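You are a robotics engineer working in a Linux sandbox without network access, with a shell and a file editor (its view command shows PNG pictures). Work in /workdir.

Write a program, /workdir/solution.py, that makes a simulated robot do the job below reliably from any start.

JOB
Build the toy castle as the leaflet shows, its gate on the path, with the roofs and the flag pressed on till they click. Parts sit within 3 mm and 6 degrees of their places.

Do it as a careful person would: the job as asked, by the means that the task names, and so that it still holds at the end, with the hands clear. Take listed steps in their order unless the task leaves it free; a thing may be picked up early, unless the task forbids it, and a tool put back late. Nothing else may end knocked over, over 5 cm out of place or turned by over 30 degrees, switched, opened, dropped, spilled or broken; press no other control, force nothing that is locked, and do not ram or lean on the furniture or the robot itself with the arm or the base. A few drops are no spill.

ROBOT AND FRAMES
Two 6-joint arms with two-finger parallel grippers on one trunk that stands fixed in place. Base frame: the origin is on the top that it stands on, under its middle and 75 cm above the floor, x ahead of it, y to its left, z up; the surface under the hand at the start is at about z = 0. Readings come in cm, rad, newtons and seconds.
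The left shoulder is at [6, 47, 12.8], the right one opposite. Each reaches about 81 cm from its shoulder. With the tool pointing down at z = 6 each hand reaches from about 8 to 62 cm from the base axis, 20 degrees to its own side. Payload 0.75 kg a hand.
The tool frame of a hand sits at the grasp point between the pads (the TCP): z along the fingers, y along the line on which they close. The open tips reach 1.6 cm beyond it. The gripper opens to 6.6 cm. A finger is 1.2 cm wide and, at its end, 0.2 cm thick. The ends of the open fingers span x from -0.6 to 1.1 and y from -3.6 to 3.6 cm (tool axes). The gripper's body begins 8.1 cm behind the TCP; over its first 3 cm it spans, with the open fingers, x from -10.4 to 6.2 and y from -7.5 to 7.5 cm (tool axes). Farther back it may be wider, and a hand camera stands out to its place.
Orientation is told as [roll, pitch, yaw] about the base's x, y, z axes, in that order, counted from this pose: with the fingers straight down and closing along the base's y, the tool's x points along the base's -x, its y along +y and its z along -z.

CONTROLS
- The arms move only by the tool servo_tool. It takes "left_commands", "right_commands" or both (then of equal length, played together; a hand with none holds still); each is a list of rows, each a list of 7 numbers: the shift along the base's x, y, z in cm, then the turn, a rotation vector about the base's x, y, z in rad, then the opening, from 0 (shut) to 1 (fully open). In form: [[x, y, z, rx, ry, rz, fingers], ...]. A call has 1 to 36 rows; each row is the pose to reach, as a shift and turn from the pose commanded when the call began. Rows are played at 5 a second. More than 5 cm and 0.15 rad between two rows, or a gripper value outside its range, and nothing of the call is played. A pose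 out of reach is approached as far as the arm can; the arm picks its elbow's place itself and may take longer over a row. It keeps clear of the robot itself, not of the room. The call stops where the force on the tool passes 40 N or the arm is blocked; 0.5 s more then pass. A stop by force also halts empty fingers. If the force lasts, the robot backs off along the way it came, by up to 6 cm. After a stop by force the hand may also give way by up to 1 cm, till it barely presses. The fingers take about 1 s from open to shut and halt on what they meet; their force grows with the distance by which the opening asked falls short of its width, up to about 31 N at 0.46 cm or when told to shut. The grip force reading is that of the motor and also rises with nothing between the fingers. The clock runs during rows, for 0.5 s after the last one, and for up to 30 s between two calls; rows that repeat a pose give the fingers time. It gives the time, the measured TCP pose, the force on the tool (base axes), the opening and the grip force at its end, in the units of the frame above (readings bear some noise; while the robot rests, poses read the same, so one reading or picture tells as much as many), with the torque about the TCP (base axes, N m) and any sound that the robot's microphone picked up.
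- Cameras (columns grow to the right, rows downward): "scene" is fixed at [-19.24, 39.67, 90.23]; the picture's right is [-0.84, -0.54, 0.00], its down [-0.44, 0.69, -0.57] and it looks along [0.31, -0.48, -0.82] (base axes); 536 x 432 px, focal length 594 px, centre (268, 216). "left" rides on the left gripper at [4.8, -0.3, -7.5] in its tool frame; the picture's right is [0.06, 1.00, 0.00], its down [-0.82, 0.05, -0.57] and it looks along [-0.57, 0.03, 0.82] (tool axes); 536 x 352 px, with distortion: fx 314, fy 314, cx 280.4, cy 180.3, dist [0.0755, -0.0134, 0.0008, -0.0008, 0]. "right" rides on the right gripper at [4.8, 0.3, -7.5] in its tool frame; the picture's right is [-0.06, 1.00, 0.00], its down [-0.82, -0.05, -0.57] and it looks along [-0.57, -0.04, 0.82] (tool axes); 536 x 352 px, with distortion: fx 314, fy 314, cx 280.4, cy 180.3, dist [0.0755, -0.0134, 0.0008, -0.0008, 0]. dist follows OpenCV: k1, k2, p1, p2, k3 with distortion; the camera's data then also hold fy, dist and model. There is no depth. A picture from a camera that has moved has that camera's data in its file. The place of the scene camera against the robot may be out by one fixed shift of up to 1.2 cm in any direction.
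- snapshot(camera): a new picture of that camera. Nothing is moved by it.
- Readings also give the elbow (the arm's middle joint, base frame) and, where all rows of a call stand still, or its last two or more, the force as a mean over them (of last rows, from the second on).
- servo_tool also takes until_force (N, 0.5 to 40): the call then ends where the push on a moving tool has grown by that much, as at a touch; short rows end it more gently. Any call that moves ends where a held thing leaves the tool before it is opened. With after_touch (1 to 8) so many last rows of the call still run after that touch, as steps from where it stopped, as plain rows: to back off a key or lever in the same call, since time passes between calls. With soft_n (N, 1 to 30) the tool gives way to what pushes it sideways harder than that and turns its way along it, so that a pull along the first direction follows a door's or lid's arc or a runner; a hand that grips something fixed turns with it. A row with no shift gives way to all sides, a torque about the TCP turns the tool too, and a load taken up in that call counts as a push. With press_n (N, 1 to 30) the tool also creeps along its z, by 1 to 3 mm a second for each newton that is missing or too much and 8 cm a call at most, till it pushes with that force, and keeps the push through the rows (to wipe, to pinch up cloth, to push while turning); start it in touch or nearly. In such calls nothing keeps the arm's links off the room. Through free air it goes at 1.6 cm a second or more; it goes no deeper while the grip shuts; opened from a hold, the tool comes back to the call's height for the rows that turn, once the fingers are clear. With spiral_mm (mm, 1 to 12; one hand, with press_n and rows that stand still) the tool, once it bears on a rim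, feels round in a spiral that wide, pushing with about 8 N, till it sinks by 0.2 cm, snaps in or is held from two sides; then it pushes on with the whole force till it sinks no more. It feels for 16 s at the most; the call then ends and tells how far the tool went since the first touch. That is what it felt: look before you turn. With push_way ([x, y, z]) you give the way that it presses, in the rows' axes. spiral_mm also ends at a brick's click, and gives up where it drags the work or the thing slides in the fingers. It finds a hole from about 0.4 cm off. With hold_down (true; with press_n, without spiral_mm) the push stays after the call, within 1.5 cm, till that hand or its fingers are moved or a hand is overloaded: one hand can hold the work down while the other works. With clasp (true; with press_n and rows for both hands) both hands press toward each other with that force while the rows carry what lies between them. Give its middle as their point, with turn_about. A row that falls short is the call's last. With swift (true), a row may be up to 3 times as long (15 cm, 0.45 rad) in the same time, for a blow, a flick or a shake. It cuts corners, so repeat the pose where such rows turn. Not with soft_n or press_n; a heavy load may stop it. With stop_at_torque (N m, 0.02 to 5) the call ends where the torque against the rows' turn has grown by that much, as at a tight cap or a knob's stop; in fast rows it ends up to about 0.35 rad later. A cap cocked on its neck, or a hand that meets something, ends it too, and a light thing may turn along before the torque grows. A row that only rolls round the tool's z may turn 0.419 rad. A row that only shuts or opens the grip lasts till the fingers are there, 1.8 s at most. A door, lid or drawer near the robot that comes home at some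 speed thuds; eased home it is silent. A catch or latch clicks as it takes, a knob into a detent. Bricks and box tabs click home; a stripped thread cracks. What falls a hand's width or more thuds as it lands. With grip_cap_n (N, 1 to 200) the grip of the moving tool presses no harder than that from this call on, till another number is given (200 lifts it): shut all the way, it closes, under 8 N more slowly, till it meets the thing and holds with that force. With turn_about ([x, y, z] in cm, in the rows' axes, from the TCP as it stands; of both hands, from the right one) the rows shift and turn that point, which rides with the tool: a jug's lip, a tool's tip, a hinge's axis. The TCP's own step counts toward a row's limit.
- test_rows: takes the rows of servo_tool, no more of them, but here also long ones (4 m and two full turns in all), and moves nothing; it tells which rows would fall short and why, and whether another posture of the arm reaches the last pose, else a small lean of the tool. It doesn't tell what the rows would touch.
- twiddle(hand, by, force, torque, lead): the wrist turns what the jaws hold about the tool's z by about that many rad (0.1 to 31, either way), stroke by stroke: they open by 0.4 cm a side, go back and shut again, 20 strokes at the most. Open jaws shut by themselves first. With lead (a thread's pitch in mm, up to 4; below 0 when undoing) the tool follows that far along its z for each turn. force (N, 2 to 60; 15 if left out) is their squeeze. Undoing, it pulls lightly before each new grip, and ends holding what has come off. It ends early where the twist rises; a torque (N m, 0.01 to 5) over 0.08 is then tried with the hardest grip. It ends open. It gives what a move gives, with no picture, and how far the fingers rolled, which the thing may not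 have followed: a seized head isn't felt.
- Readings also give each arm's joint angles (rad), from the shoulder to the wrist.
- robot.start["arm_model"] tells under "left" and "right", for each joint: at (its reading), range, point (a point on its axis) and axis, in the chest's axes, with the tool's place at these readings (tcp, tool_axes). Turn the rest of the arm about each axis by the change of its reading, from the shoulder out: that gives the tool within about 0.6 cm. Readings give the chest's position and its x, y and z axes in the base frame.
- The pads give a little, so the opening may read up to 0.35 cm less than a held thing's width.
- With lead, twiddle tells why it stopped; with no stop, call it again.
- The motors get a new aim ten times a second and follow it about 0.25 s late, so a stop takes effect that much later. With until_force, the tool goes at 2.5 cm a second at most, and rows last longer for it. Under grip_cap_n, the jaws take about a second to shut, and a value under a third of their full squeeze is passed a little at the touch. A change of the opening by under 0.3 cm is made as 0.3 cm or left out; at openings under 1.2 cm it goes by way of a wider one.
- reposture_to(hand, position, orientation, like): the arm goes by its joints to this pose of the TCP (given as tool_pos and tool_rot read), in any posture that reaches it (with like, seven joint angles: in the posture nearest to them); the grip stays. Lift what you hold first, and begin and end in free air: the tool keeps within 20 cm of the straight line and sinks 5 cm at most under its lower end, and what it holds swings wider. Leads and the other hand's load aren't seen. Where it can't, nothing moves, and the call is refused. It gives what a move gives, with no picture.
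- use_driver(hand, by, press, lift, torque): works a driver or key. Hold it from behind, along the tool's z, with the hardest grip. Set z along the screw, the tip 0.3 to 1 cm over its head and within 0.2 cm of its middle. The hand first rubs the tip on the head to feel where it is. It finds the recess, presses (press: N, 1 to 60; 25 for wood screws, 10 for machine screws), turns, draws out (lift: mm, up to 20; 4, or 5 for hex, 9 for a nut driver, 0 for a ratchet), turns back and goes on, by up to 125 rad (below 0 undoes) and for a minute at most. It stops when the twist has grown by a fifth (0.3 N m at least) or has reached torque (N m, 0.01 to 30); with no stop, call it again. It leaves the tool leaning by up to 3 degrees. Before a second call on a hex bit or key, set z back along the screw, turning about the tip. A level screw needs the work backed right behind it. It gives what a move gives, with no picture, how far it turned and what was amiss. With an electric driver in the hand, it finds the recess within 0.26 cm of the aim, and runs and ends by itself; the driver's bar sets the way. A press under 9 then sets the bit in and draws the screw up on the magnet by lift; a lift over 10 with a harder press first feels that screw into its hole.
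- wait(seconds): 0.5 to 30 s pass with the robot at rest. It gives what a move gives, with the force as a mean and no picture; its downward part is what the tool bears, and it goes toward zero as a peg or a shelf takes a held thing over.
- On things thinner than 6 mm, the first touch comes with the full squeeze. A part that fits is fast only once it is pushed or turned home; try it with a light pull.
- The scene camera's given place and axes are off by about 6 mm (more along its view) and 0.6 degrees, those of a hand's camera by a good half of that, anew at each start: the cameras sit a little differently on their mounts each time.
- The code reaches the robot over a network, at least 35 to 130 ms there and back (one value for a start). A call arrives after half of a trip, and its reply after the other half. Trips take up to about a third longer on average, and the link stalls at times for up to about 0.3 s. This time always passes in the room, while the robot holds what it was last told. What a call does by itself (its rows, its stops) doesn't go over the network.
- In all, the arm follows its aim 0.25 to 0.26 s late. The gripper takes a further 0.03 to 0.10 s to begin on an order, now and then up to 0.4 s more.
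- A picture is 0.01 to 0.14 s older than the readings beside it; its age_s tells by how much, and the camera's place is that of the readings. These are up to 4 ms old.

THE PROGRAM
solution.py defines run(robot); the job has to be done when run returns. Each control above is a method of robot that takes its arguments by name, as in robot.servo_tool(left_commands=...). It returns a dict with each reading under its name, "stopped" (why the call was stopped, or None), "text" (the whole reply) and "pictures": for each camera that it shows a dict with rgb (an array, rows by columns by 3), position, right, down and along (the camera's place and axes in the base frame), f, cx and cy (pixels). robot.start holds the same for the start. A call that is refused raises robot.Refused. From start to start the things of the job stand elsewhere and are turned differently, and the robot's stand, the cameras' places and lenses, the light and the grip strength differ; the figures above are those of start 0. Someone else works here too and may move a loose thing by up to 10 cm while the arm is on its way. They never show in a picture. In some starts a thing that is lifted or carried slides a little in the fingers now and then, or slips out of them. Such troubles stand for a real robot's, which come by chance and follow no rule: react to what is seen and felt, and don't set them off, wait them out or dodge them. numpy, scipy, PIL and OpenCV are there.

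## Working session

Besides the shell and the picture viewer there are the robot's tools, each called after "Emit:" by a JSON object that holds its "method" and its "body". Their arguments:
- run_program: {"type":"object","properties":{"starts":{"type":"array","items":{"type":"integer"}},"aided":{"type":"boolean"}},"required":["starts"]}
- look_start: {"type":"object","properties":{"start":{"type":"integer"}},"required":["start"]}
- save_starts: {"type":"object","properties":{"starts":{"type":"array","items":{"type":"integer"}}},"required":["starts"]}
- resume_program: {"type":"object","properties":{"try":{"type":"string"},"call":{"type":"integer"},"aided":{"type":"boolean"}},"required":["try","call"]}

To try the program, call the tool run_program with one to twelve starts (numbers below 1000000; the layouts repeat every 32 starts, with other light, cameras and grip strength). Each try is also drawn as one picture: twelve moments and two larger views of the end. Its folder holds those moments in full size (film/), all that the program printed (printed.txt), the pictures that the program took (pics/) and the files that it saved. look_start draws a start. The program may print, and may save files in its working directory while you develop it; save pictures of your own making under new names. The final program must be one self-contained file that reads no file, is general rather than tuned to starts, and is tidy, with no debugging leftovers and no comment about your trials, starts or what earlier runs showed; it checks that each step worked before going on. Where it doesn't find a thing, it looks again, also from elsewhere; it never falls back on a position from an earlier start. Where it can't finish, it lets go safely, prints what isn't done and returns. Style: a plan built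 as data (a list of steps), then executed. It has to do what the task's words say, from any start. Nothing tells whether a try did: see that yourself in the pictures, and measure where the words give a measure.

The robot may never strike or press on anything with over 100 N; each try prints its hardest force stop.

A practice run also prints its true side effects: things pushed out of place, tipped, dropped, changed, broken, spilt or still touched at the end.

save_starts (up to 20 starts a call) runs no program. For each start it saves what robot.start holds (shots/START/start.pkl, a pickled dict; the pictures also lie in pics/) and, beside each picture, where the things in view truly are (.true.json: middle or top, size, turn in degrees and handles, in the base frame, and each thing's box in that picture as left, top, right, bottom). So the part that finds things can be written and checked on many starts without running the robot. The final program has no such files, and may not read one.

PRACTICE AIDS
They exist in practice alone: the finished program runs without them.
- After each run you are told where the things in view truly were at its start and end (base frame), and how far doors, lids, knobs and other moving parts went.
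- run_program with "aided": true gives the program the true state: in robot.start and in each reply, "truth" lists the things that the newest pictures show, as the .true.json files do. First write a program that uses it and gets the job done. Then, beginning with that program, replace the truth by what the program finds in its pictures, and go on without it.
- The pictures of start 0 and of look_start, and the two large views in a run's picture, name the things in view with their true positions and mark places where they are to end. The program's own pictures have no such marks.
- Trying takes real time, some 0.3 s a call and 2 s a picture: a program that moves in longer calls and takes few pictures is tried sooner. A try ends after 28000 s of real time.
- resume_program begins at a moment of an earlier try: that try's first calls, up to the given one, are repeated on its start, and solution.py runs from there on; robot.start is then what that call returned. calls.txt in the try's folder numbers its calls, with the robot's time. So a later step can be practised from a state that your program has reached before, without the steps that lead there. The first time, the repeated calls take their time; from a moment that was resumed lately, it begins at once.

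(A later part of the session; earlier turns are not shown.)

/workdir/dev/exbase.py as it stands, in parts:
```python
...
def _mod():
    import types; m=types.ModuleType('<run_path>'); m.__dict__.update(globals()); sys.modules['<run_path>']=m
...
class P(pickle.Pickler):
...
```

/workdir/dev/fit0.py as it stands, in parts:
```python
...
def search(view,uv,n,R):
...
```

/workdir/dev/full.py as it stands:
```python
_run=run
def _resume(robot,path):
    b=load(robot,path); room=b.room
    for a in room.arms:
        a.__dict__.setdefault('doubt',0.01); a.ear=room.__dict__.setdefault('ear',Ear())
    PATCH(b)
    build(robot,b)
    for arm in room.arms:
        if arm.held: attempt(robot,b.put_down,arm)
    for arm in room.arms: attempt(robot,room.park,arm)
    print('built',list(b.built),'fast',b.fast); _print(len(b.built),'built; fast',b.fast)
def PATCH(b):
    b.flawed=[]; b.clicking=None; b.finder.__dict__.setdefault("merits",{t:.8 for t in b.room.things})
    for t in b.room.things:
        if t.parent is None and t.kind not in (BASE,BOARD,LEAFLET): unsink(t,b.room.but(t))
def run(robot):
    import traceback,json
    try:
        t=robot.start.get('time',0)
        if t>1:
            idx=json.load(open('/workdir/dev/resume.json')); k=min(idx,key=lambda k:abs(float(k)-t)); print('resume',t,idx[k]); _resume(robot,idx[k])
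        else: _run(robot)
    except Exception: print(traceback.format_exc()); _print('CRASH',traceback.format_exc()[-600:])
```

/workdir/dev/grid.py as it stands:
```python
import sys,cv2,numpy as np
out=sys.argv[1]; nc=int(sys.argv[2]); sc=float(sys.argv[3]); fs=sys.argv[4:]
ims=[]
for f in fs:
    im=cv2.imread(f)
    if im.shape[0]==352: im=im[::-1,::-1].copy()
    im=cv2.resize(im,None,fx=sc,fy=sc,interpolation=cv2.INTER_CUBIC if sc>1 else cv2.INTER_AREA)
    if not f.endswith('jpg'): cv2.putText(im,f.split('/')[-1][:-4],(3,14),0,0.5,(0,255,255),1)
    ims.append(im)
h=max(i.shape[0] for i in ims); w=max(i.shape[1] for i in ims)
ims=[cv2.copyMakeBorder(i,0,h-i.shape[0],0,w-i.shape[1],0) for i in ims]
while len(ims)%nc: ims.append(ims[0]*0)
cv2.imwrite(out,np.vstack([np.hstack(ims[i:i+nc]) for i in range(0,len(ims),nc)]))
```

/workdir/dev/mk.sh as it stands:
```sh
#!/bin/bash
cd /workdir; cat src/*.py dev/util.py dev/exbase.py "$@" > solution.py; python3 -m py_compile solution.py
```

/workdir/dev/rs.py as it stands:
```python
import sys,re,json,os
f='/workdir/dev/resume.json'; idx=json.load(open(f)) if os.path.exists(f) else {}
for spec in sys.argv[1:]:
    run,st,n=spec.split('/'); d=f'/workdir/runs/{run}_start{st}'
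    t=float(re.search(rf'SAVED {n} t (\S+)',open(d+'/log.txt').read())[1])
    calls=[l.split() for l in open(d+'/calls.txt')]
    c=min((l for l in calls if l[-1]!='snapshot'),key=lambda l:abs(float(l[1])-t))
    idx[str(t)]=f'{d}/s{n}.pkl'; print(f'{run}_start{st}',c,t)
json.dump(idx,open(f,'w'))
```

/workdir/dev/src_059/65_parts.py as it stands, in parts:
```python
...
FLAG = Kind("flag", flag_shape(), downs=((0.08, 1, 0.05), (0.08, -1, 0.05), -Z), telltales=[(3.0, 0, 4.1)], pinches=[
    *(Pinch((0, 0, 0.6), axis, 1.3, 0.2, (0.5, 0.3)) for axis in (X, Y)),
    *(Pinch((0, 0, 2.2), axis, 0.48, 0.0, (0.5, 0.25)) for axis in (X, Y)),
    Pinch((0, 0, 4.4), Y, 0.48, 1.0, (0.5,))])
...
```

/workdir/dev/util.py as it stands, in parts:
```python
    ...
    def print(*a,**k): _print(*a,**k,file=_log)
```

```bash
cd /workdir && F='^  *-\?[0-9.]* *-\?[0-9.]* z\|unmoved'; sed -n '190,900p' runs/060_start325/log.txt | grep -v "$F" | cut -c1-160; sed -n 845,862p runs/060_start325/log.txt | cut -c1-150
```

```text
   gripped 0.5 0.6 [-0.06 -0.05  0.11 -0.11  0.    0.22] 31.9
  put 0.0 0.0
   [23] t431 watch [0.83 0.87 0.9  0.92] [ 0.29 -0.03  0.06 -0.1  -1.1   0.12]
   [26] t447 watch [0.84 0.85 0.87 0.9 ] [ 0.13 -0.36  0.01 -1.49 -0.51  0.87]
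   [29] t469 watch [0.85 0.84 0.82 0.93] [ 0.93 -0.31  0.06 -1.24 -5.59  0.42]
   blocked at 6.59
   [32] t478 watch [0.84 0.84 0.83 0.81] [-0.19 -0.04 -0.   -0.48  0.6  -0.27]
   [35] t500 watch [0.78 0.84 0.84 0.82] [-0.92 -0.12  0.21 -0.34  4.58  0.56]
   blocked at 8.77
   [38] t512 watch [0.84 0.86 0.84 0.88] [ 0.06  0.04 -0.07  0.15 -0.26 -0.81]
   [41] t536 watch [0.84 0.85 0.89 0.85] [-1.75 -0.32  0.14 -0.93  8.44  0.91]
   blocked at 8.25
   [44] t544 watch [0.83 0.87 0.91 0.88] [ 0.17  0.33  0.03  0.91 -0.65 -0.45]
   [47] t569 watch [0.88 0.89 0.92 0.93] [-1.26 -0.47  0.   -1.87  5.6   0.06]
   blocked at 8.65
   [50] t578 watch [0.84 0.89 0.9  0.92] [ 0.   -0.49  0.04 -1.79  0.13  0.04]
  put 0.5 0.0
   [53] t594 watch [0.9  0.91 0.94 0.91] [-0.03 -0.33  0.06 -1.36  0.51 -0.36]
   [56] t611 watch [0.85 0.89 0.91 0.9 ] [-0.01 -0.18 -0.   -0.71  0.02  0.34]
   [59] t631 watch [0.87 0.86 0.9  0.88] [-0.02 -0.22  0.04 -0.92  0.24 -0.65]
   sunk 0.1 False
   [62] t647 seated left wall 0.89 0.1 [ 0.09  0.05 -0.01  0.03 -0.06 -0.05]
SAVED 4 t 647.1 cpu 88 things 14
===== right wall pick right 0.3 [  0.25   0.     4.5    0.   180.     0.  ]
   [64] t660 spot 0.91 0.8 [ 0.11 -0.15  0.07 -0.12 -0.63 -0.02]
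   [65] t663 spot 0.89 0.75 [-0.06 -0.03  0.   -0.01  0.11 -0.  ]
   gripped 0.48 0.6 [-0.05  0.03 -0.01 -0.38  0.42  0.08] 32.0
  put 0.3 0.0
   [66] t692 watch [0.84 0.88 0.87 0.9 ] [ 0.43 -0.13  0.04 -0.39 -0.78  0.27]
   [69] t711 watch [0.85 0.88 0.92 0.89] [-0.12  0.29  0.03  1.28  0.42  0.58]
   [72] t732 watch [0.72 0.85 0.9  0.82] [ 0.02  0.05  0.1  -0.19 -0.08  0.24]
   sunk 0.2 False
   [75] t748 seated right wall 0.82 0.1 [-0.07  0.12  0.06  2.63 -0.39 -0.36]
SAVED 5 t 748.5 cpu 98 things 14
===== gate pick right 2.0 [ -1.52   0.     5.62 173.87   0.   -46.59]
   [77] t767 spot 0.86 0.82 [-0.05  0.22  0.05  0.13  0.31  0.25]
   [78] t770 spot 0.8 0.78 [-0.01  0.06 -0.02  0.3   0.2  -0.08]
   gripped 1.54 1.6 [-0.06  0.04  0.06 -0.4   0.01  0.09] 32.3
  put 0.8 0.0
   [79] t797 watch [0.85 0.84 0.87 0.88] [ 0.2   0.05  0.26  0.46 -0.05 -0.25]
   [82] t816 watch [0.86 0.76 0.64 0.84] [-1.08  0.16  0.19  0.46  6.54  0.11]
   blocked at 6.52
   [85] t825 watch [0.8  0.8  0.78 0.82] [-0.07  0.13 -0.18  0.72 -0.41  2.5 ]
   blocked at 6.73
   [88] t849 watch [0.77 0.81 0.78 0.8 ] [ 0.05  0.09  0.26  0.54  0.06 -0.75]
   blocked at 6.97
   [91] t875 watch [0.86 0.8  0.79 0.75] [-0.25 -0.22 -0.08 -0.83  1.16  0.07]
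  put 3.8 1.2
   [94] t886 watch [0.82 0.82 0.81 0.91] [-0.08  0.03  0.15  0.12  0.63 -0.1 ]
   [97] t910 watch [0.8  0.74 0.56 0.83] [  3.5   -0.32   0.07  -0.65 -21.    -1.37]
   blocked at 6.16
   [100] t919 watch [0.78 0.82 0.86 0.85] [ 0.09  0.39 -0.31  0.9  -0.07  1.55]
  put 0.2 0.0
   [103] t933 watch [0.86 0.83 0.86 0.87] [ 0.12 -0.35  0.1  -1.52  0.26  0.26]
   [106] t952 watch [0.88 0.8  0.75 0.79] [  1.79  -0.15  -0.1   -0.14 -10.78  -0.53]
   blocked at 6.37
   [109] t962 watch [0.83 0.79 0.78 0.78] [ 0.   -0.   -0.22 -0.81  0.16  0.27]
  put 0.8 0.0
   [112] t978 watch [0.78 0.74 0.86 0.82] [-0.36 -0.02  0.11  0.69 -0.42 -0.04]
  put 0.5 0.0
   [115] t991 watch [0.79 0.76 0.88 0.78] [ 0.1   0.   -0.01 -0.26 -0.56 -0.24]
   [118] t1010 watch [0.78 0.77 0.89 0.85] [-0.01 -0.02  0.06  0.08  0.29  0.46]
   sunk 0.1 False
   [121] t1028 seated gate 0.87 0.12 [ 0.07 -0.04  0.09  0.06  0.15 -1.24]
SAVED 6 t 1028.2 cpu 136 things 14
===== portcullis pick right 2.2 [ -0.25   0.     7.6  180.     0.     0.  ]
   [123] t1043 spot 0.78 0.81 [0.28 0.14 0.04 0.57 0.05 0.22]
   [124] t1046 spot 0.82 0.83 [-0.06  0.04 -0.03  0.3   0.36 -0.33]
   gripped 0.19 0.3 [ 0.01  0.06  0.03  0.35 -0.03 -0.41] 31.7
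  put 2.2 0.0
   [125] t1077 watch [0.78 0.78 0.88] [-0.46  0.02 -0.4  -0.62  0.21 -0.65]
   [128] t1099 watch [0.76 0.78 0.8 ] [-0.04  0.04  0.71 -0.33 -0.17  0.06]
   blocked at 5.55
   [131] t1108 watch [0.74 0.83 0.84] [-0.13 -0.02 -0.73  0.16  0.57  0.11]
   [134] t1128 watch [0.77 0.81 0.82] [-0.04  0.01  0.   -0.05 -0.18 -0.44]
   sunk 0.07 False
   [137] t1150 seated portcullis 0.65 0.24 [ 0.17 -0.21  0.22 -2.02 -1.44  0.37]
SAVED 7 t 1150.2 cpu 150 things 14
===== left roof pick left 1.0 [ -0.05  -0.08   1.82 -83.33 144.33  10.97]
   [139] t1166 spot 0.67 0.75 [ 0.22  0.27 -0.03  0.03 -0.55  0.15]
   [140] t1168 spot 0.61 0.72 [ 0.01 -0.07  0.06 -0.   -0.11  0.03]
   gripped 5.12 5.2 [-0.03 -0.06 -0.04 -0.38  0.23  0.14] 31.2
  put 0.2 0.0
   [141] t1200 watch [0.64 0.82 0.88] [-0.16 -0.05 -0.19  0.02 -0.83 -0.21]
   sunk 0.2 False
    p   0.5  -0.8 z -0.3 P 17.2 w5.12 [ 5. -8. 18.] [-4. -3. -0.]
    p   0.6  -1.2 z -0.4 P 18.2 w5.1 [ 5. -8. 19.] [-9. -5.  2.]
    p   0.6  -1.1 z -0.5 P 18.8 w5.1 [ 6. -8. 19.] [-14.  -8.   2.]
    p   0.5  -1.0 z -0.6 P 18.9 w5.1 [ 7. -9. 19.] [-20. -10.   3.]
    p   0.4  -0.9 z -0.6 P 20.6 w5.1 [ 6. -9. 21.] [-24. -13.   2.]
    p   0.3  -0.7 z -0.7 P 20.8 w5.12 [  7. -12.  21.] [-30. -16.   2.]
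   reply left 1228.4 {'heard': 'snap'}
    p   0.1  -0.5 z -1.6 P 22.2 w5.12 [  6. -10.  22.] [-31. -16.   2.]
SAVED 8 t 1232.3 cpu 154 things 14
===== right roof pick left 1.0 [   0.13    0.22    1.8    90.   -155.88   -0.  ]
   [144] t1245 spot 0.65 0.74 [-0.09  0.1   0.12  0.03 -0.17 -0.12]
   [145] t1248 spot 0.6 0.71 [ 0.02 -0.05  0.08 -0.12 -0.19 -0.11]
   gripped 5.12 5.2 [-0.01  0.13  0.1  -0.91 -0.   -0.32] 31.7
  put 0.4 0.0
   [146] t1268 watch [0.64 0.73 0.79] [-0.02 -0.17  0.04 -0.61 -0.94 -0.06]
   sunk 0.16 False
    p  -0.0  -0.1 z  0.0 P 15.3 w5.12 [ 2. -7. 16.] [-2. -1. -0.]
    p   0.0  -0.1 z -0.1 P 15.4 w5.12 [ 4. -9. 16.] [-8. -3. -1.]
    p   0.1  -0.2 z -0.2 P 18.2 w5.12 [ 3. -8. 19.] [-12.  -4.  -0.]
    p   0.4  -0.4 z -0.3 P 19.5 w5.12 [ 4. -6. 20.] [-14.  -7.  -0.]
    p   0.4  -0.4 z -0.6 P 20.1 w5.12 [ 3. -7. 21.] [-20.  -9.  -2.]
   reply left 1290.6 {'heard': 'snap'}
    p   0.2   0.3 z -1.5 P 21.6 w5.12 [ 3. -6. 23.] [-19.  -9.  -2.]
SAVED 9 t 1294.7 cpu 159 things 14
===== red roof pick left 1.9 [   0.97   -0.      1.67   -0.   -150.     -0.  ]
   [149] t1303 spot 0.74 0.79 [-0.1   0.05  0.02 -0.08  0.02 -0.08]
   [150] t1306 spot 0.8 0.81 [ 0.02 -0.06  0.09  0.04  0.02  0.01]
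   gripped 5.1 5.2 [-0.    0.05  0.13 -0.43  0.45  0.21] 31.8
  put 0.5 0.0
   [151] t1330 watch [0.76 0.71 0.81] [ 0.   -0.2   0.06 -0.28 -1.15  0.56]
   sunk 0.32 False
    p  -0.0  -1.4 z -0.5 P 18.1 w5.1 [ 6. -7. 19.] [-7.  2.  4.]
   reply left 1355.5 {'heard': 'snap'}
    p  -0.4  -1.3 z -1.2 P 19.2 w5.12 [ 5. -6. 20.] [-9.  7.  5.]
SAVED 10 t 1359.7 cpu 165 things 14
===== flag pick right 6.4 [  0.     1.3    0.35  69.28 -69.28  69.28]
   [154] t1375 spot 0.88 0.86 [ 0.1  -0.14 -0.09 -0.31 -0.81  1.09]
   [155] t1378 spot 0.9 0.85 [ 0.01 -0.09 -0.05  1.69 -0.06  0.58]
   gripped 1.18 1.3 [ 0.01 -0.02  0.07 -0.44  0.27  0.36] 31.6
  handover 5.2 [   0.95    0.      5.      0.   -135.      0.  ] [ 37.17 -11.12  13.8   62.03  53.24 154.38]
   [156] t1404 spot 0.8 0.78 [ 0.15  0.37  0.05  0.24 -0.07 17.17]
Setback: the way is out of reach
  stand base 0.61 [-0.07  0.05  0.1   0.02  0.08  0.13]
  stand board 0.86 [-0.11 -0.1   0.2   0.34 -0.01 -0.34]
SAVED 11 t 1414.7 cpu 171 things 14
  handover 5.2 [   0.95    0.      5.      0.   -135.      0.  ] [  37.66    2.98   14.83  -47.8   -71.48 -135.86]
   [157] t1427 spot 0.78 0.79 [ 0.24  0.22  0.09  0.25 -0.07 -0.38]
   [158] t1431 spot 0.77 0.79 [-0.08 -0.05  0.02  0.44  0.33  0.21]
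   gripped 0.34 0.48 [ 0.05 -0.    0.09  0.32 -0.19 -0.05] 32.0
  put 1.2 0.0
   [159] t1467 watch [0.75 0.72 0.68] [-0.3   0.02 -0.04  0.01  0.19  0.42]
   [162] t1483 watch [0.81 0.75 0.73] [-0.07  0.03 -0.04 -0.1  -0.98  0.18]
   reply left 1486.5 {'heard': 'snap'}
   sunk 0.0 True
SAVED 12 t 1490.7 cpu 180 things 14
   [165] t1512 seated tall tower 0.81 0.11 [-0.04 -0.    0.1  -0.35 -0.12  0.93]
   [165] t1512 seated left tower 0.77 0.11 [-0.    0.02  0.11  0.33 -0.02 -0.33]
   [155] t1378 spot 0.9 0.85 [ 0.01 -0.09 -0.05  1.69 -0.06  0.58]
        1.5  -2.3 z  27.9 b 0.1 P  4.3/ 4.3 [-18.   3.   7.]
        3.2  -1.8 z  22.3 b 0.7 P  4.2/ 4.3 [-1.  2. -2.]
        2.3  -2.4 z  16.2 b 0.8 P  4.2/ 4.3 [ 0.  2. -5.]
        0.9  -0.7 z   9.7 b 0.3 P  3.9/ 4.3 [ 0.  0. -2.]
        0.1  -0.5 z   3.6 b 0.1 P  4.5/ 4.5 [ 0.  1. -5.]
       -0.3  -0.5 z   1.5 b 0.1 P  5.4/ 5.4 [ 0.  1. -6.]
       -0.6  -0.9 z  -0.0 b 0.0 P  2.1/ 5.4 [-2.  3. -5.]
       -1.2  -1.0 z   1.2 b 0.0 P -1.0/ 5.4 [-5.  6. -5.]
       -1.1  -1.1 z   0.0 b 0.0 P -1.3/ 5.4 [-7.  8. -5.]
        0.1  -0.1 z  -0.7 b 0.0 P -2.3/ 5.4 [-7.  7. -5.]
   gripped 1.18 1.3 [ 0.01 -0.02  0.07 -0.44  0.27  0.36] 31.6
  handover 5.2 [   0.95    0.      5.      0.   -135.      0.  ] [ 37.17 -11.12  13.8   62.03  53.24 154.38]
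   [156] t1404 spot 0.8 0.78 [ 0.15  0.37  0.05  0.24 -0.07 17.17]
Setback: the way is out of reach
  stand base 0.61 [-0.07  0.05  0.1   0.02  0.08  0.13]
  stand board 0.86 [-0.11 -0.1   0.2   0.34 -0.01 -0.34]
SAVED 11 t 1414.7 cpu 171 things 14
```

```bash
cd /workdir && R=runs/060_start322; python3 dev/grid.py /tmp/g.png 3 0.9 $R/im095.jpg $R/im096.jpg $R/im097.jpg $R/im098.jpg $R/im099.jpg $R/im100.jpg $R/im101.jpg $R/im102.jpg $R/im103.jpg; grep -n "rolls" src/*.py; cat src/65_parts.py; sed -n '700,760p' $R/log.txt | grep -v '^  *-\?[0-9.]* *-\?[0-9.]* z\|unmoved' | cut -c1-150
```

```text
src/65_parts.py:62:        self.telltales, self.rolls = telltales, bool(telltales)
src/80_builder.py:14:    spread[5, 5] += 0.1 * part.kind.rolls
src/80_builder.py:20:    return [part.pose @ placed(yaw=angle) for angle in np.arange(-6, 7) * 0.15] if part.kind.rolls else [part.pose]
src/80_builder.py:25:    before = before @ placed(yaw=part.kind.rolls * twist(inv(before) @ part.local)[5])
src/80_builder.py:340:        rows = np.vstack([rows, part.kind.rolls * np.eye(rows.shape[1])[6 * list(known).index(part) + 5]])
src/80_builder.py:409:            if not entered or room.ear.clicked or not (step.slides or part.kind.rolls):
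src/80_builder.py:483:            if part.kind.rolls:


# ---------------------------------------------------------------- kinds of parts and their grips

TIP = 1.6
FINGERTIP = PAD + TIP * Z
LEANS = np.array([*range(0, 360, 15), -52, 52]) * DEG


@dataclass
class Pinch:
    """Two opposite spots of a part; depths tell how far the fingertips may reach past them."""
    point: tuple
    axis: np.ndarray
    width: float
    cost: float = 0.0
    depths: tuple = (0.8,)


class Grips:
    """The poses of the tool, in a part's frame, in which the fingers hold it.

    Only the narrow grips are squaring: they turn the part square to fingers that close on it askew.
    A grip costs more if it hides a telltale spot of the part between the fingers.
    """

    def __init__(self, shape, pinches, telltales):
        rows = []
        for pinch in pinches:
            down = -Z if abs(pinch.axis[2]) < 0.9 else Y
            for angle, flip, depth in itertools.product(LEANS, (-1, 1), pinch.depths):
                y, z = flip * pinch.axis, pose(turn=angle * pinch.axis)[:3, :3] @ down
                tool = frame(pinch.point, cross(y, z), y, z) @ pose((-PAD[0], 0, depth - TIP))
                hidden = sum(FINGERS[1].distance(apply(inv(tool), [spot]) + 0.6 * Y)[0] < 0.7 for spot in telltales)
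                cost = pinch.cost + pinch.depths[0] - depth + 4 * hidden
                rows.append((tool, pinch.width, cost, PAD + (TIP - depth) * Z))
        tools, widths, costs, spots = map(np.array, zip(*rows))
        free = np.all([clearance(hand_clouds(backed(tools, by), widths + more), [(shape.bulk, np.eye(4))], 0.1) > 0.03
                       for by, more in ((0, 0.7), (0.8, 1.4), (1.8, 1.4), (3.0, 1.4))], axis=0)
        self.tools, self.widths, self.costs, self.spots = tools[free], widths[free], costs[free], spots[free]
        self.squaring = self.widths < 2.4

    def span(self, which, askew=0.0):
        """How far the fingers are opened for these grips when the hand stands so much askew."""
        return np.minimum(self.widths[which] + 1.7 + 3.5 * askew, WIDEST)


def turns(count):
    return [placed(yaw=2 * PI * k / count) for k in range(count)]


class Kind:
    """A kind of thing.

    It is the same in each of its twin turns about z, and looks nearly the same in alike turns, or
    when turned over. It can rest with each of downs pointing down. The fingers hold it while they
    stand askew by up to play. If it is round it may roll between them, which only its telltale spots show.
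    """

    def __init__(self, name, shape, twins=1, alike=1, over=False, downs=(-Z,), pinches=(), play=0.8, telltales=()):
        self.name, self.shape, self.downs, self.pinches, self.play = name, shape, downs, pinches, play
        self.telltales, self.rolls = telltales, bool(telltales)
        self.twins = turns(twins)
        flip = turned_about(np.eye(4), shape.solid.high[2] / 2 * Z, PI * X)
        self.alike = [T @ F for F in [np.eye(4), flip][:1 + over] for T in turns(alike)]

    @cached_property
    def grips(self):
        return Grips(self.shape, self.pinches, self.telltales)

    @cached_property
    def rests(self):
        """For each way of resting, the poses that look different, with the middle over the origin."""
        rests = []
        for down in self.downs:
            T = pose(turn=unit(cross(down, -Z) + 1e-9 * X) * np.arccos(-unit(down)[2]))
            T = shifted(T, -np.r_[apply(T, self.shape.solid.middle)[:2], self.shape.solid.lowest(T)])
            count = sum(abs((T @ A @ B @ inv(T))[2, 2] - 1) < 1e-6 for A in self.alike for B in self.twins)
            rests.append([turn @ T for turn in turns(30)[:30 // count]])
        return rests


def tower_kind(name, height, sills):
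    return Kind(name, tower_shape(height, sills), alike=6, over=True, downs=(-Z, Y), play=0.4, pinches=[
        Pinch((0, 0, z), axis, width, cost + more + 0.3 * (abs(axis[1]) < 0.9))
        for start, width, more in ((PI / 6, 4.4, 0.0), (0.0, 5.05, 2.0))
        for axis in ring(1, 0, 6, start)[:3] for z, cost in ((height - 1.6, 0.0), (2.2, 1.0))])


def roof_kind(name, shape):
    return Kind(name, shape, twins=6, downs=(-Z, unit((0, 4.0, 2.5))), play=0.4, pinches=[
        Pinch(aside * cross(axis, Z) + height * Z, axis, 5.2, cost, depths)
        for axis in ring(1, 0, 6, PI / 6)[:3] for aside, height, cost, depths in (
            (0, 0.5, 0.0, (0.3, 0.1)), (0, 0.65, 0.6, (0.1,)), (-0.9, 0.65, 1.8, (0.1,)), (0.9, 0.65, 1.8, (0.1,)))])


BASE, BOARD = Kind("base", base_shape(), alike=3), Kind("board", board_shape(), alike=2)
LEAFLET = Kind("leaflet", leaflet_shape())
TALL_TOWER, SHORT_TOWER = tower_kind("tall tower", 10.4, [4.3, 7.35]), tower_kind("short tower", 7.8, [4.3])
WALL = Kind("wall", wall_shape(), twins=2, over=True, downs=(Y, -Z), pinches=[
    *(Pinch((x, 0, 3.7), Y, 0.6, 0.15 * abs(x)) for x in (-3.8, -1.7, 0, 1.7, 3.8)),
    *(Pinch((x, 0, 2.65), Z, 5.3, 0.5, (0.8, 0.15)) for x in (-3.4, 0, 3.4))])
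GATE = Kind("gate", gate_shape(), twins=2, downs=(-Z, Y, Z), pinches=[
    *(Pinch((x, 0, 4.8), Y, 1.6, 0.15 * abs(x)) for x in (-1.7, 0, 1.7)),
    *(Pinch((x, 0, 3.5), Y, 0.6, 1.0, (0.5,)) for x in (-4.0, 4.0)),
    *(Pinch((x, 0, 2.9), Z, 5.8, 0.5, (0.6,)) for x in (-1.9, 1.9)),
    *(Pinch((x, 0, 1.7), X, 3.5, 1.0, (0.5,)) for x in (-3.05, 3.05)),
    Pinch((0, 0, 4.8), Z, 2.0, 1.5, (0.6,))])
PORTCULLIS = Kind("portcullis", portcullis_shape(), twins=2, over=True, downs=(Y,), pinches=[
    *(Pinch((0, 0, z), Y, 0.3, cost, (0.6,)) for z, cost in ((6.6, 0.0), (3.6, 1.0))),
    *(Pinch((0, 0, z), X, 3.4, 1.0, (0.6, 0.05)) for z in (6.6, 2.5))])
DARK_ROOF = roof_kind("dark roof", roof_shape("dark", top=4.9, crown=0.09))
RED_ROOF = roof_kind("red roof", roof_shape("red", top=4.2, crown=0.56, pin=0.21))
FLAG = Kind("flag", flag_shape(), downs=((0.08, 1, 0.05), (0.08, -1, 0.05), -Z), telltales=[(3.0, 0, 4.1)], pinches=[
    *(Pinch((0, 0, 0.6), axis, 1.3, 0.2, (0.5, 0.3)) for axis in (X, Y)),
    *(Pinch((0, 0, 2.2), axis, 0.48, 0.0, (0.5, 0.25)) for axis in (X, Y)),
    Pinch((0, 0, 4.4), Y, 0.48, 1.0, (0.5,))])
SLOTS = {WALL: [placed(-3.9, y, 0.9) for y in (-5.0, 0.0, 5.0)], PORTCULLIS: [placed(6.5, 4.0, 0.9)]}
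   [104] t1197 watch [0.69 0.86 0.82] [-0.04 -0.08  0.05  0.69 -0.47  1.  ]
   [107] t1218 watch [0.7  0.81 0.8 ] [ 0.01 -0.04 -0.02  0.48 -0.39  0.19]
   reply right 1225.7 {'heard': 'snap'}
   sunk 0.09 True
SAVED 14 t 1229.4 cpu 145 things 14
   [110] t1247 seated tall tower 0.85 0.11 [-0.02  0.04  0.1   0.4  -0.15 -0.54]
   [110] t1247 seated left tower 0.72 0.12 [-0.03  0.07  0.12  0.66  0.29  1.14]
   [110] t1247 seated right tower 0.64 0.15 [-0.01  0.05  0.14  0.1   0.1   0.08]
   [110] t1247 seated left wall 0.81 0.1 [-0.02 -0.11  0.03 -0.43 -0.03  0.21]
   [110] t1247 seated right wall 0.8 0.08 [ 0.02  0.06  0.03 -0.15 -0.01  0.03]
   [110] t1247 seated gate 0.88 0.06 [-0.01  0.07  0.03  0.42  0.09 -0.3 ]
   [110] t1247 seated portcullis 0.7 0.09 [ 0.01  0.08  0.04 -0.04 -0.25 -0.87]
   [110] t1247 seated left roof 0.75 0.09 [ 0.   -0.    0.09 -0.06 -0.01  0.91]
   [110] t1247 seated right roof 0.72 0.11 [ 0.    0.03  0.11  0.05 -0.11 -0.27]
   [110] t1247 seated red roof 0.87 0.1 [-0.03 -0.03  0.08 -0.08 -0.68  0.14]
   [110] t1247 seated flag 0.93 0.14 [-0.05 -0.02  0.13 -0.05  0.09 -1.2 ]
The castle is built.
```

View /tmp/g.png

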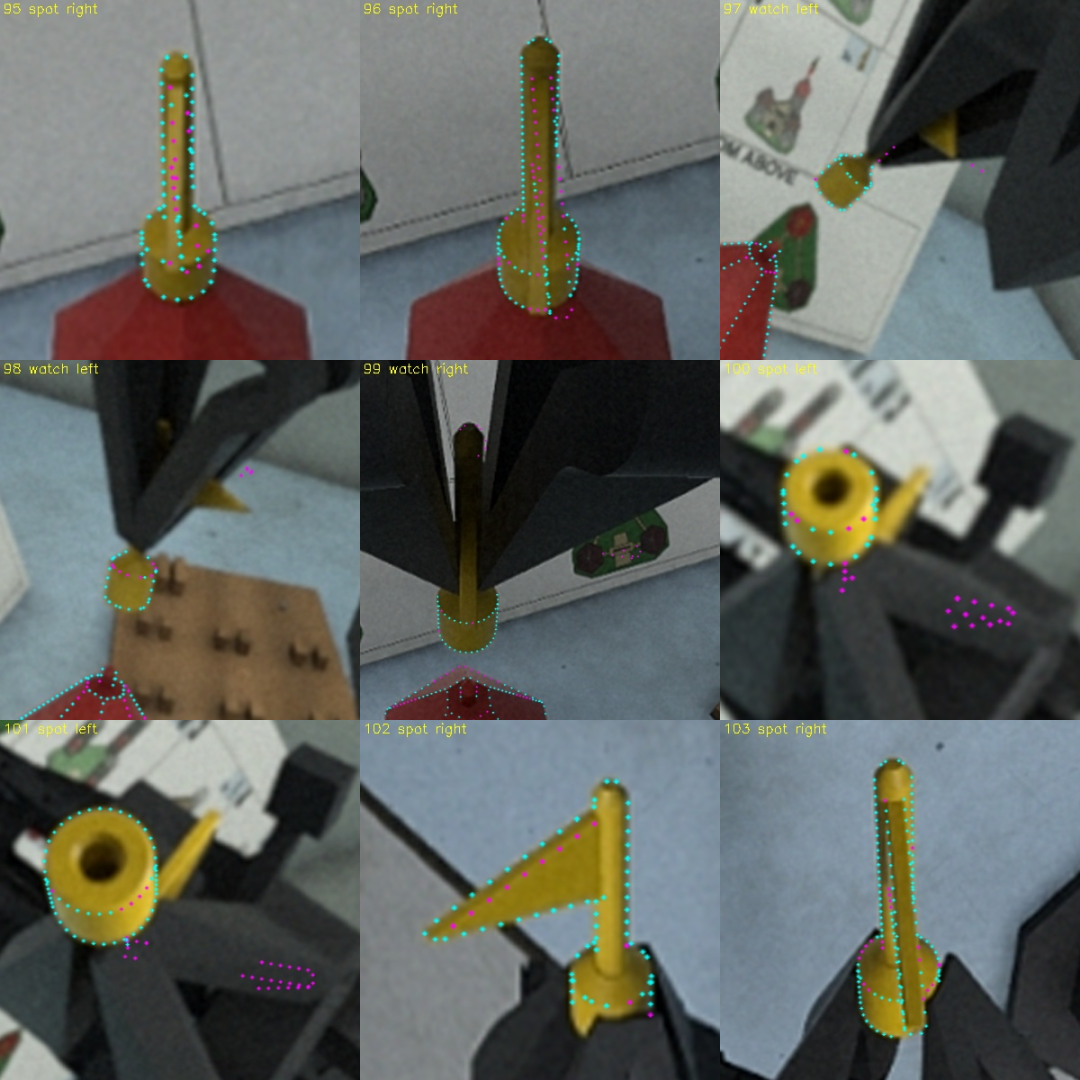

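```bash
cd /workdir && python3 - <<'EOF'
import glob,re
n=0
for f in sorted(glob.glob('/workdir/runs/0[3-6]*/log.txt')):
    if f<'/workdir/runs/036': continue
    L=open(f).read().splitlines(); on=False; out=[]; big=False
    for l in L:
        if l.startswith('====='): on='flag pick' in l
        if on and re.search(r'\] t\d+ (watch|spot|seated flag)',l):
            v=[float(x) for x in re.findall(r'\[([^\]]*)\]',l)[-1].split()]
            k=re.search(r'\[(\d+)\] t\d+ (\w+)',l)
            out.append(f'{k[2][:2]}{k[1]}:{v[5]:.0f}'); big|=abs(v[5])>14
        if on and 'gripped' in l and 'Setback' not in l: out.append('G'+l.split()[1])
    n+=bool(out)
    if big: print(f.split('/')[3],' '.join(out))
print(n)
EOF
```

```text
037_start194 sp100:-1 sp101:-0 G1.18 sp102:15 sp103:0 G0.34 wa104:3 se107:3
037_start195 sp107:2 sp108:1 G1.19 wa109:-16 wa112:0 se115:4
037_start199 sp95:-1 sp96:-0 G1.22 sp97:0 sp98:0 G1.22 sp99:34 sp100:0 G0.41 wa101:0 se104:1
041_start230 sp82:1 sp83:0 G1.21 sp84:19 sp85:-1 G0.35 wa86:0 se89:1
042_start236 sp248:-0 sp249:-0 G1.21 sp250:15 sp251:1 G0.35 wa252:0 se255:-0
042_start240 sp106:0 sp107:-0 G1.2 sp108:15 sp109:1 G0.39 wa110:-0 wa113:-1 se116:-1
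043_start248 sp86:1 sp87:1 G1.21 sp88:36 sp89:0 G0.35 wa90:-1 se93:-1
043_start254 sp82:1 sp83:1 G0.36 sp84:17 sp85:-1 G1.2 sp86:0 sp87:-1 G0.34 wa88:7 wa91:-0 se94:0
043_start255 sp99:2 sp100:-0 G1.18 sp101:16 sp102:0 G0.35 wa103:2 se106:4
043_start258 sp82:0 sp83:-0 G1.2 sp84:15 sp85:1 G0.34 wa86:1 wa89:0 wa92:1 se95:4
057_start248 sp7:1 sp8:1 G1.2 sp9:-27 sp10:-0 G0.35 wa11:-0 wa14:0 wa17:0 sp20:-0 sp21:0 G0.35 wa22:1 wa25:0 wa28:11 sp31:0 sp32:-0 G0.35 wa33:1 wa36:1 wa39:0 sp42:7 sp43:7 G0.35 wa44:1 wa47:0
059_start307 sp110:0 sp111:1 G0.38 wa112:16 wa115:-0 wa118:-1 se121:2
059_start308 sp107:1 sp108:-0 G1.19 wa109:15 wa112:0 wa115:0 se118:0
059_start313 sp82:0 sp83:-0 G1.22 sp84:39 sp85:-0 G0.34 wa86:-0 wa89:-1 se92:2
059_start314 sp106:-0 sp107:-0 G0.34 sp108:-16 sp109:1 G0.34 wa110:-0 wa113:0 se116:0
060_start317 sp94:-1 sp95:-3 G0.35 sp96:-15 sp97:-0 G1.2 sp98:0 sp99:0 G0.35 wa100:-0 wa103:0 se106:1
060_start322 sp82:0 sp83:1 G1.19 wa84:-10 wa87:-1 wa90:1 se93:2 sp95:-0 sp96:-0 G0.36 wa97:56 sp100:1 sp101:0 G1.19 sp102:-62 sp103:0 G0.36 wa104:1 wa107:0 se110:-1
060_start325 sp154:1 sp155:1 G1.18 sp156:17 sp157:-0 sp158:0 G0.34 wa159:0 wa162:0 se165:-1
75
```

```bash
cd /workdir && python3 dev/rs.py 060/322/13; cat > dev/ex61.py <<'EOF'
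_refind=refind; NR=[0]
def refind(views,thing,things,poses,shifts,weigh,count=3):
    if thing.kind is FLAG and count==6:
        p=P(open(f'roll{NR[0]}.pkl','wb')); p.robot=views[0].arm.robot; _mod(); p.dump((views,thing,things)); NR[0]+=1
    return _refind(views,thing,things,poses,shifts,weigh,count)
EOF
dev/mk.sh dev/ex61.py dev/full.py
```

```text
060_start322 ['845', '1089.3', 's', 'servo_tool'] 1089.3
```

Emit:
{"method": "resume_program", "body": {"try": "060_start322", "call": 845}}

```text
start 322: the program ran to its end; ended at 1258 s after 118 calls; force stops 0; side effects: none; picture: runs/061_start322/film.png
truly, at the start (base frame, cm): castle base middle [30.1, -7.9, 0.7], turned -105.0 degrees; short tower middle [47.5, 17.3, 3.9], turned -1.0 degrees; short tower middle [39.6, 26.7, 3.9], turned -3.0 degrees; tall tower middle [54.8, 28.6, 5.2], turned -173.0 degrees; castle wall middle [28.4, -33.2, 3.6], turned -74.0 degrees; castle wall middle [33.2, -31.8, 3.6], turned -74.0 degrees; gate wall middle [15.1, -18.8, 2.9], turned 168.0 degrees; portcullis middle [39.8, -40.7, 4.6], turned -74.0 degrees; tower roof middle [21.2, 9.7, 2.5], turned -164.0 degrees; tower roof middle [29.1, 24.9, 2.5], turned -106.0 degrees; tower roof middle [28.7, 37.1, 2.5], turned 103.0 degrees; toy flag middle [15.7, -28.4, 0.4], turned -127.0 degrees; leaflet middle [56.4, -13.5, 13.3], turned -88.0 degrees; slotted board middle [34.3, -35.5, 1.2], turned -74.0 degrees
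truly, at the end (base frame, cm): castle base middle [30.1, -7.8, 0.7], turned -104.0 degrees; short tower middle [26.2, -0.2, 4.4], turned -73.0 degrees; short tower middle [23.1, -12.7, 4.4], turned 46.0 degrees; tall tower middle [35.6, -9.2, 5.7], turned 166.0 degrees; castle wall middle [31.0, -4.6, 4.0], turned 136.0 degrees; castle wall middle [29.4, -10.9, 4.0], turned 16.0 degrees; gate wall middle [24.7, -6.5, 4.2], turned 76.0 degrees; portcullis middle [24.8, -6.5, 5.0], turned -105.0 degrees; tower roof middle [26.2, -0.2, 10.2], turned 107.0 degrees; tower roof middle [23.1, -12.7, 10.2], turned 166.0 degrees; tower roof middle [35.6, -9.2, 12.8], turned 106.0 degrees; toy flag middle [34.5, -8.9, 17.2], turned 166.0 degrees; slotted board middle [33.9, -35.6, 1.2], turned -74.0 degrees
12 built; fast ['left roof', 'right roof', 'red roof', 'flag']
```

Emit:
{"method": "resume_program", "body": {"try": "059_start309", "call": 70}}

```text
start 309: the program ran to its end; ended at 1106 s after 786 calls; force stops 0; side effects: none; picture: runs/062_start309/film.png
truly, at the start (base frame, cm): castle base middle [23.5, -2.1, 0.7], turned 130.0 degrees; short tower middle [16.2, 22.8, 3.9], turned -5.0 degrees; short tower middle [45.1, 35.1, 3.9], turned -60.0 degrees; castle wall middle [22.8, -25.6, 3.6], turned -102.0 degrees; castle wall middle [27.7, -26.6, 3.6], turned -102.0 degrees; gate wall middle [53.0, -26.8, 2.9], turned 154.0 degrees; portcullis middle [29.3, -37.6, 4.6], turned -102.0 degrees; tower roof middle [37.2, 21.3, 2.5], turned -164.0 degrees; tower roof middle [6.6, 27.8, 2.5], turned 89.0 degrees; tower roof middle [31.5, 31.2, 2.5], turned 73.0 degrees; toy flag middle [41.3, -16.3, 0.4], turned 117.0 degrees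; leaflet middle [59.3, 3.9, 13.3], turned -97.0 degrees; slotted board middle [26.9, -30.4, 1.2], turned -102.0 degrees
truly, at the end (base frame, cm): castle base middle [23.4, -2.6, 0.7], turned 129.0 degrees; short tower middle [23.6, 6.0, 4.4], turned -80.0 degrees; short tower middle [31.8, -4.0, 4.4], turned 160.0 degrees; tall tower middle [19.0, -6.2, 5.7], turned 39.0 degrees; castle wall middle [25.4, -5.1, 4.0], turned 9.0 degrees; castle wall middle [21.3, -0.1, 4.0], turned -111.0 degrees; gate wall middle [27.7, 1.0, 4.2], turned -50.0 degrees; portcullis middle [27.6, 1.0, 5.0], turned 130.0 degrees; tower roof middle [31.8, -4.0, 10.2], turned 160.0 degrees; tower roof middle [23.6, 6.0, 10.2], turned 160.0 degrees; tower roof middle [19.0, -6.2, 12.8], turned -81.0 degrees; toy flag middle [19.9, -5.4, 17.2], turned 41.0 degrees; slotted board middle [26.6, -30.4, 1.2], turned -102.0 degrees
12 built; fast ['left roof', 'right roof', 'red roof', 'flag']
```

```bash
cd /workdir && grep -v '^  *-\?[0-9.]* *-\?[0-9.]* z\|unmoved' runs/061_start322/log.txt | cut -c1-130 | head -24; ls runs/061_start322/*.pkl; cat dev/lib.py | head -20; cat src/35_body.py
```

```text
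resume 1089.3 /workdir/runs/060_start322/s13.pkl
SAVED 0 t 1089.3 cpu 1 things 14
===== flag pick right 0.4 [  0.04   0.     3.33 178.46   0.   -23.49]
   [0] t1096 spot 0.73 0.79 [-0.03 -0.04  0.01 -0.18  0.59 -0.08]
   [1] t1098 spot 0.61 0.72 [ 0.05 -0.03  0.06  0.18 -0.1  -0.36]
   gripped 0.36 0.48 [ 0.01 -0.   -0.1   0.06  0.12  0.24] 33.1
  put 0.3 0.0
   [2] t1119 watch [0.71 0.87 0.83] [-0.09 -0.23 -0.04 -0.62  0.72 56.13]
  handover 7.4 [ 0.   -0.25 -0.7  -0.    0.   90.  ] [ 39.15  18.3   26.43  74.39 -92.57  71.84]
   [5] t1135 spot 0.56 0.0 [-0.14 -0.26 -0.19 -0.49 -0.99 -4.2 ]
   [6] t1139 spot 0.55 0.0 [ 0.02 -0.07  0.   -0.15  0.03  0.31]
   gripped 1.19 1.3 [0.13 0.21 0.09 0.12 0.03 0.7 ] 32.9
  handover 4.0 [  0.11   0.     3.57 178.46   0.   -23.49] [  37.74   16.22   22.27   32.23 -112.98  134.64]
   [7] t1172 spot 0.84 0.83 [  0.33  -0.34   0.05  -0.94  -0.57 -58.64]
   [8] t1177 spot 0.85 0.83 [-0.21  0.05  0.03  0.68  0.25  0.45]
   gripped 0.36 0.48 [ 0.04  0.04 -0.05 -0.13  0.32  0.2 ] 32.9
  put 0.3 0.0
   [9] t1208 watch [0.68 0.86 0.84] [-0.27 -0.13 -0.05 -0.13 -0.45  0.44]
   [12] t1225 watch [0.65 0.88 0.86] [ 0.01 -0.04  0.04  0.42 -0.25 -0.17]
   reply right 1230.5 {'heard': 'snap'}
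   sunk 0.07 True
SAVED 1 t 1234.2 cpu 19 things 14
   [15] t1252 seated tall tower 0.87 0.11 [-0.04  0.07  0.08  0.43 -0.26 -0.47]
   [15] t1252 seated left tower 0.77 0.12 [-0.    0.06  0.11  0.24  0.1   1.09]
runs/061_start322/roll0.pkl
runs/061_start322/roll1.pkl
runs/061_start322/roll2.pkl
runs/061_start322/roll3.pkl
runs/061_start322/roll4.pkl
runs/061_start322/roll5.pkl
runs/061_start322/roll6.pkl
runs/061_start322/s0.pkl
runs/061_start322/s1.pkl
# dev loader: all of src + helpers
import glob,pickle,sys,time,json,os,copy
for f in sorted(glob.glob('/workdir/src/*.py')): exec(compile(open(f).read(),f,'exec'))
exec(compile(open('/workdir/dev/util.py').read(),'util.py','exec'))
exec(open('/workdir/dev/plot.py').read())


# ---------------------------------------------------------------- the robot's body

PAD = np.array([0.25, 0.0, 0.0])


def finger_shape(sign):
    """A finger with its inner face at y = 0, from sections of (z, half width, inner y, outer y)."""
    cuts = [box(PAD[0] - half, PAD[0] + half, sign * inner, sign * outer, z, z) for z, half, inner, outer in (
        (1.63, 0.52, 0.05, 0.27), (-2.4, 1.55, 0.35, 1.8), (-4.3, 2.5, 0.5, 2.5), (-5.6, 2.75, 0.55, 2.6),
        (-7.0, 2.0, 0.5, 2.5))]
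    return Solid([np.vstack(pair) for pair in zip(cuts, cuts[1:])])


FINGERS = {sign: finger_shape(sign) for sign in (-1, 1)}
HAND = Solid([box(-2.3, 2.7, -7.5, 7.5, -9.8, -7.0), box(-4.3, 2.7, -2.4, 2.4, -16.0, -9.0),
              box(-10.4, -4.0, -2.6, 2.6, -14.0, -8.1), box(3.7, 6.1, -1.4, 1.4, -8.8, -6.7),
              prism(ring(3.8, 0, 8)[:, :2], -23.0, -13.0)])
FOREARM = Solid([prism(ring(3.8, 0, 8)[:, :2], -33.0, 2.0)])
UPPER_ARM = Solid([prism(ring(5.5, 0, 8)[:, :2], -32.0, 3.0)])
TURRET = Solid([prism(ring(radius, 0, 12)[:, :2], -12.8, top)
                for radius, top in ((6.5, 3.0), (7.6, -4.8), (11.0, -11.6))])
FORBIDDEN = Solid([prism(np.vstack([ring(7.9, 0, 16, PI / 16)[:, :2] + (x, y)
                                    for x in (-12, 3.3) for y in (-2.6, 2.6)]), -9.6, -4.8)])
FINGER_CLOUDS = [(sign, Cloud(Solid([piece]).skin(spacing), extra)) for sign in (-1, 1)
                 for piece, spacing, extra in zip(FINGERS[sign].pieces, (0.45, 0.9, 1.2, 1.2), (0, 0.2, 0.3, 0.4))]
HAND_CLOUDS = [Cloud(Solid([piece]).skin(spacing), extra)
               for piece, spacing, extra in zip(HAND.pieces, (1.5, 1.8, 1.8, 0.8, 1.8), (0.6, 0.8, 0.8, 0.3, 0.8))]
FOREARM_CLOUD = Cloud(FOREARM.skin(4.0), 1.5)


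def gripper(width):
    """The solids of a hand with their poses in the tool's frame."""
    return [(FINGERS[sign], pose((0, sign * width / 2, 0))) for sign in (-1, 1)] + [(HAND, np.eye(4))]


def hand_clouds(tools, widths):
    fingers = {sign: shifted(tools, tools[:, :3, 1] * np.reshape(widths, (-1, 1)) * sign / 2) for sign in (-1, 1)}
    return [(cloud, fingers[sign]) for sign, cloud in FINGER_CLOUDS] + [(cloud, tools) for cloud in HAND_CLOUDS]


def clearance(movers, obstacles, enough):
    """For each of the poses that the moving clouds take, how far they are from the obstacles, up to enough."""
    middles = np.array([poses[:, :3, :3] @ cloud.middle + poses[:, :3, 3] for cloud, poses in movers])
    reach = np.array([[cloud.radius + cloud.extra + enough] for cloud, _ in movers])
    least = np.full(middles.shape[1], float(enough))
    for solid, T in obstacles:
        back = inv(T)
        near = solid.distance(apply(back, middles.reshape(-1, 3))).reshape(middles.shape[:2]) < reach
        for k in np.flatnonzero(near.any(axis=1)):
            cloud, poses = movers[k]
            which = near[k] & (least > -0.3)
            if which.any():
                there = back @ poses[which]
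                points = cloud.points @ np.swapaxes(there[:, :3, :3], 1, 2) + there[:, None, :3, 3]
                apart = solid.distance(points.reshape(-1, 3)).reshape(len(there), -1).min(axis=1)
                least[which] = np.minimum(least[which], apart - cloud.extra)
    return least
```

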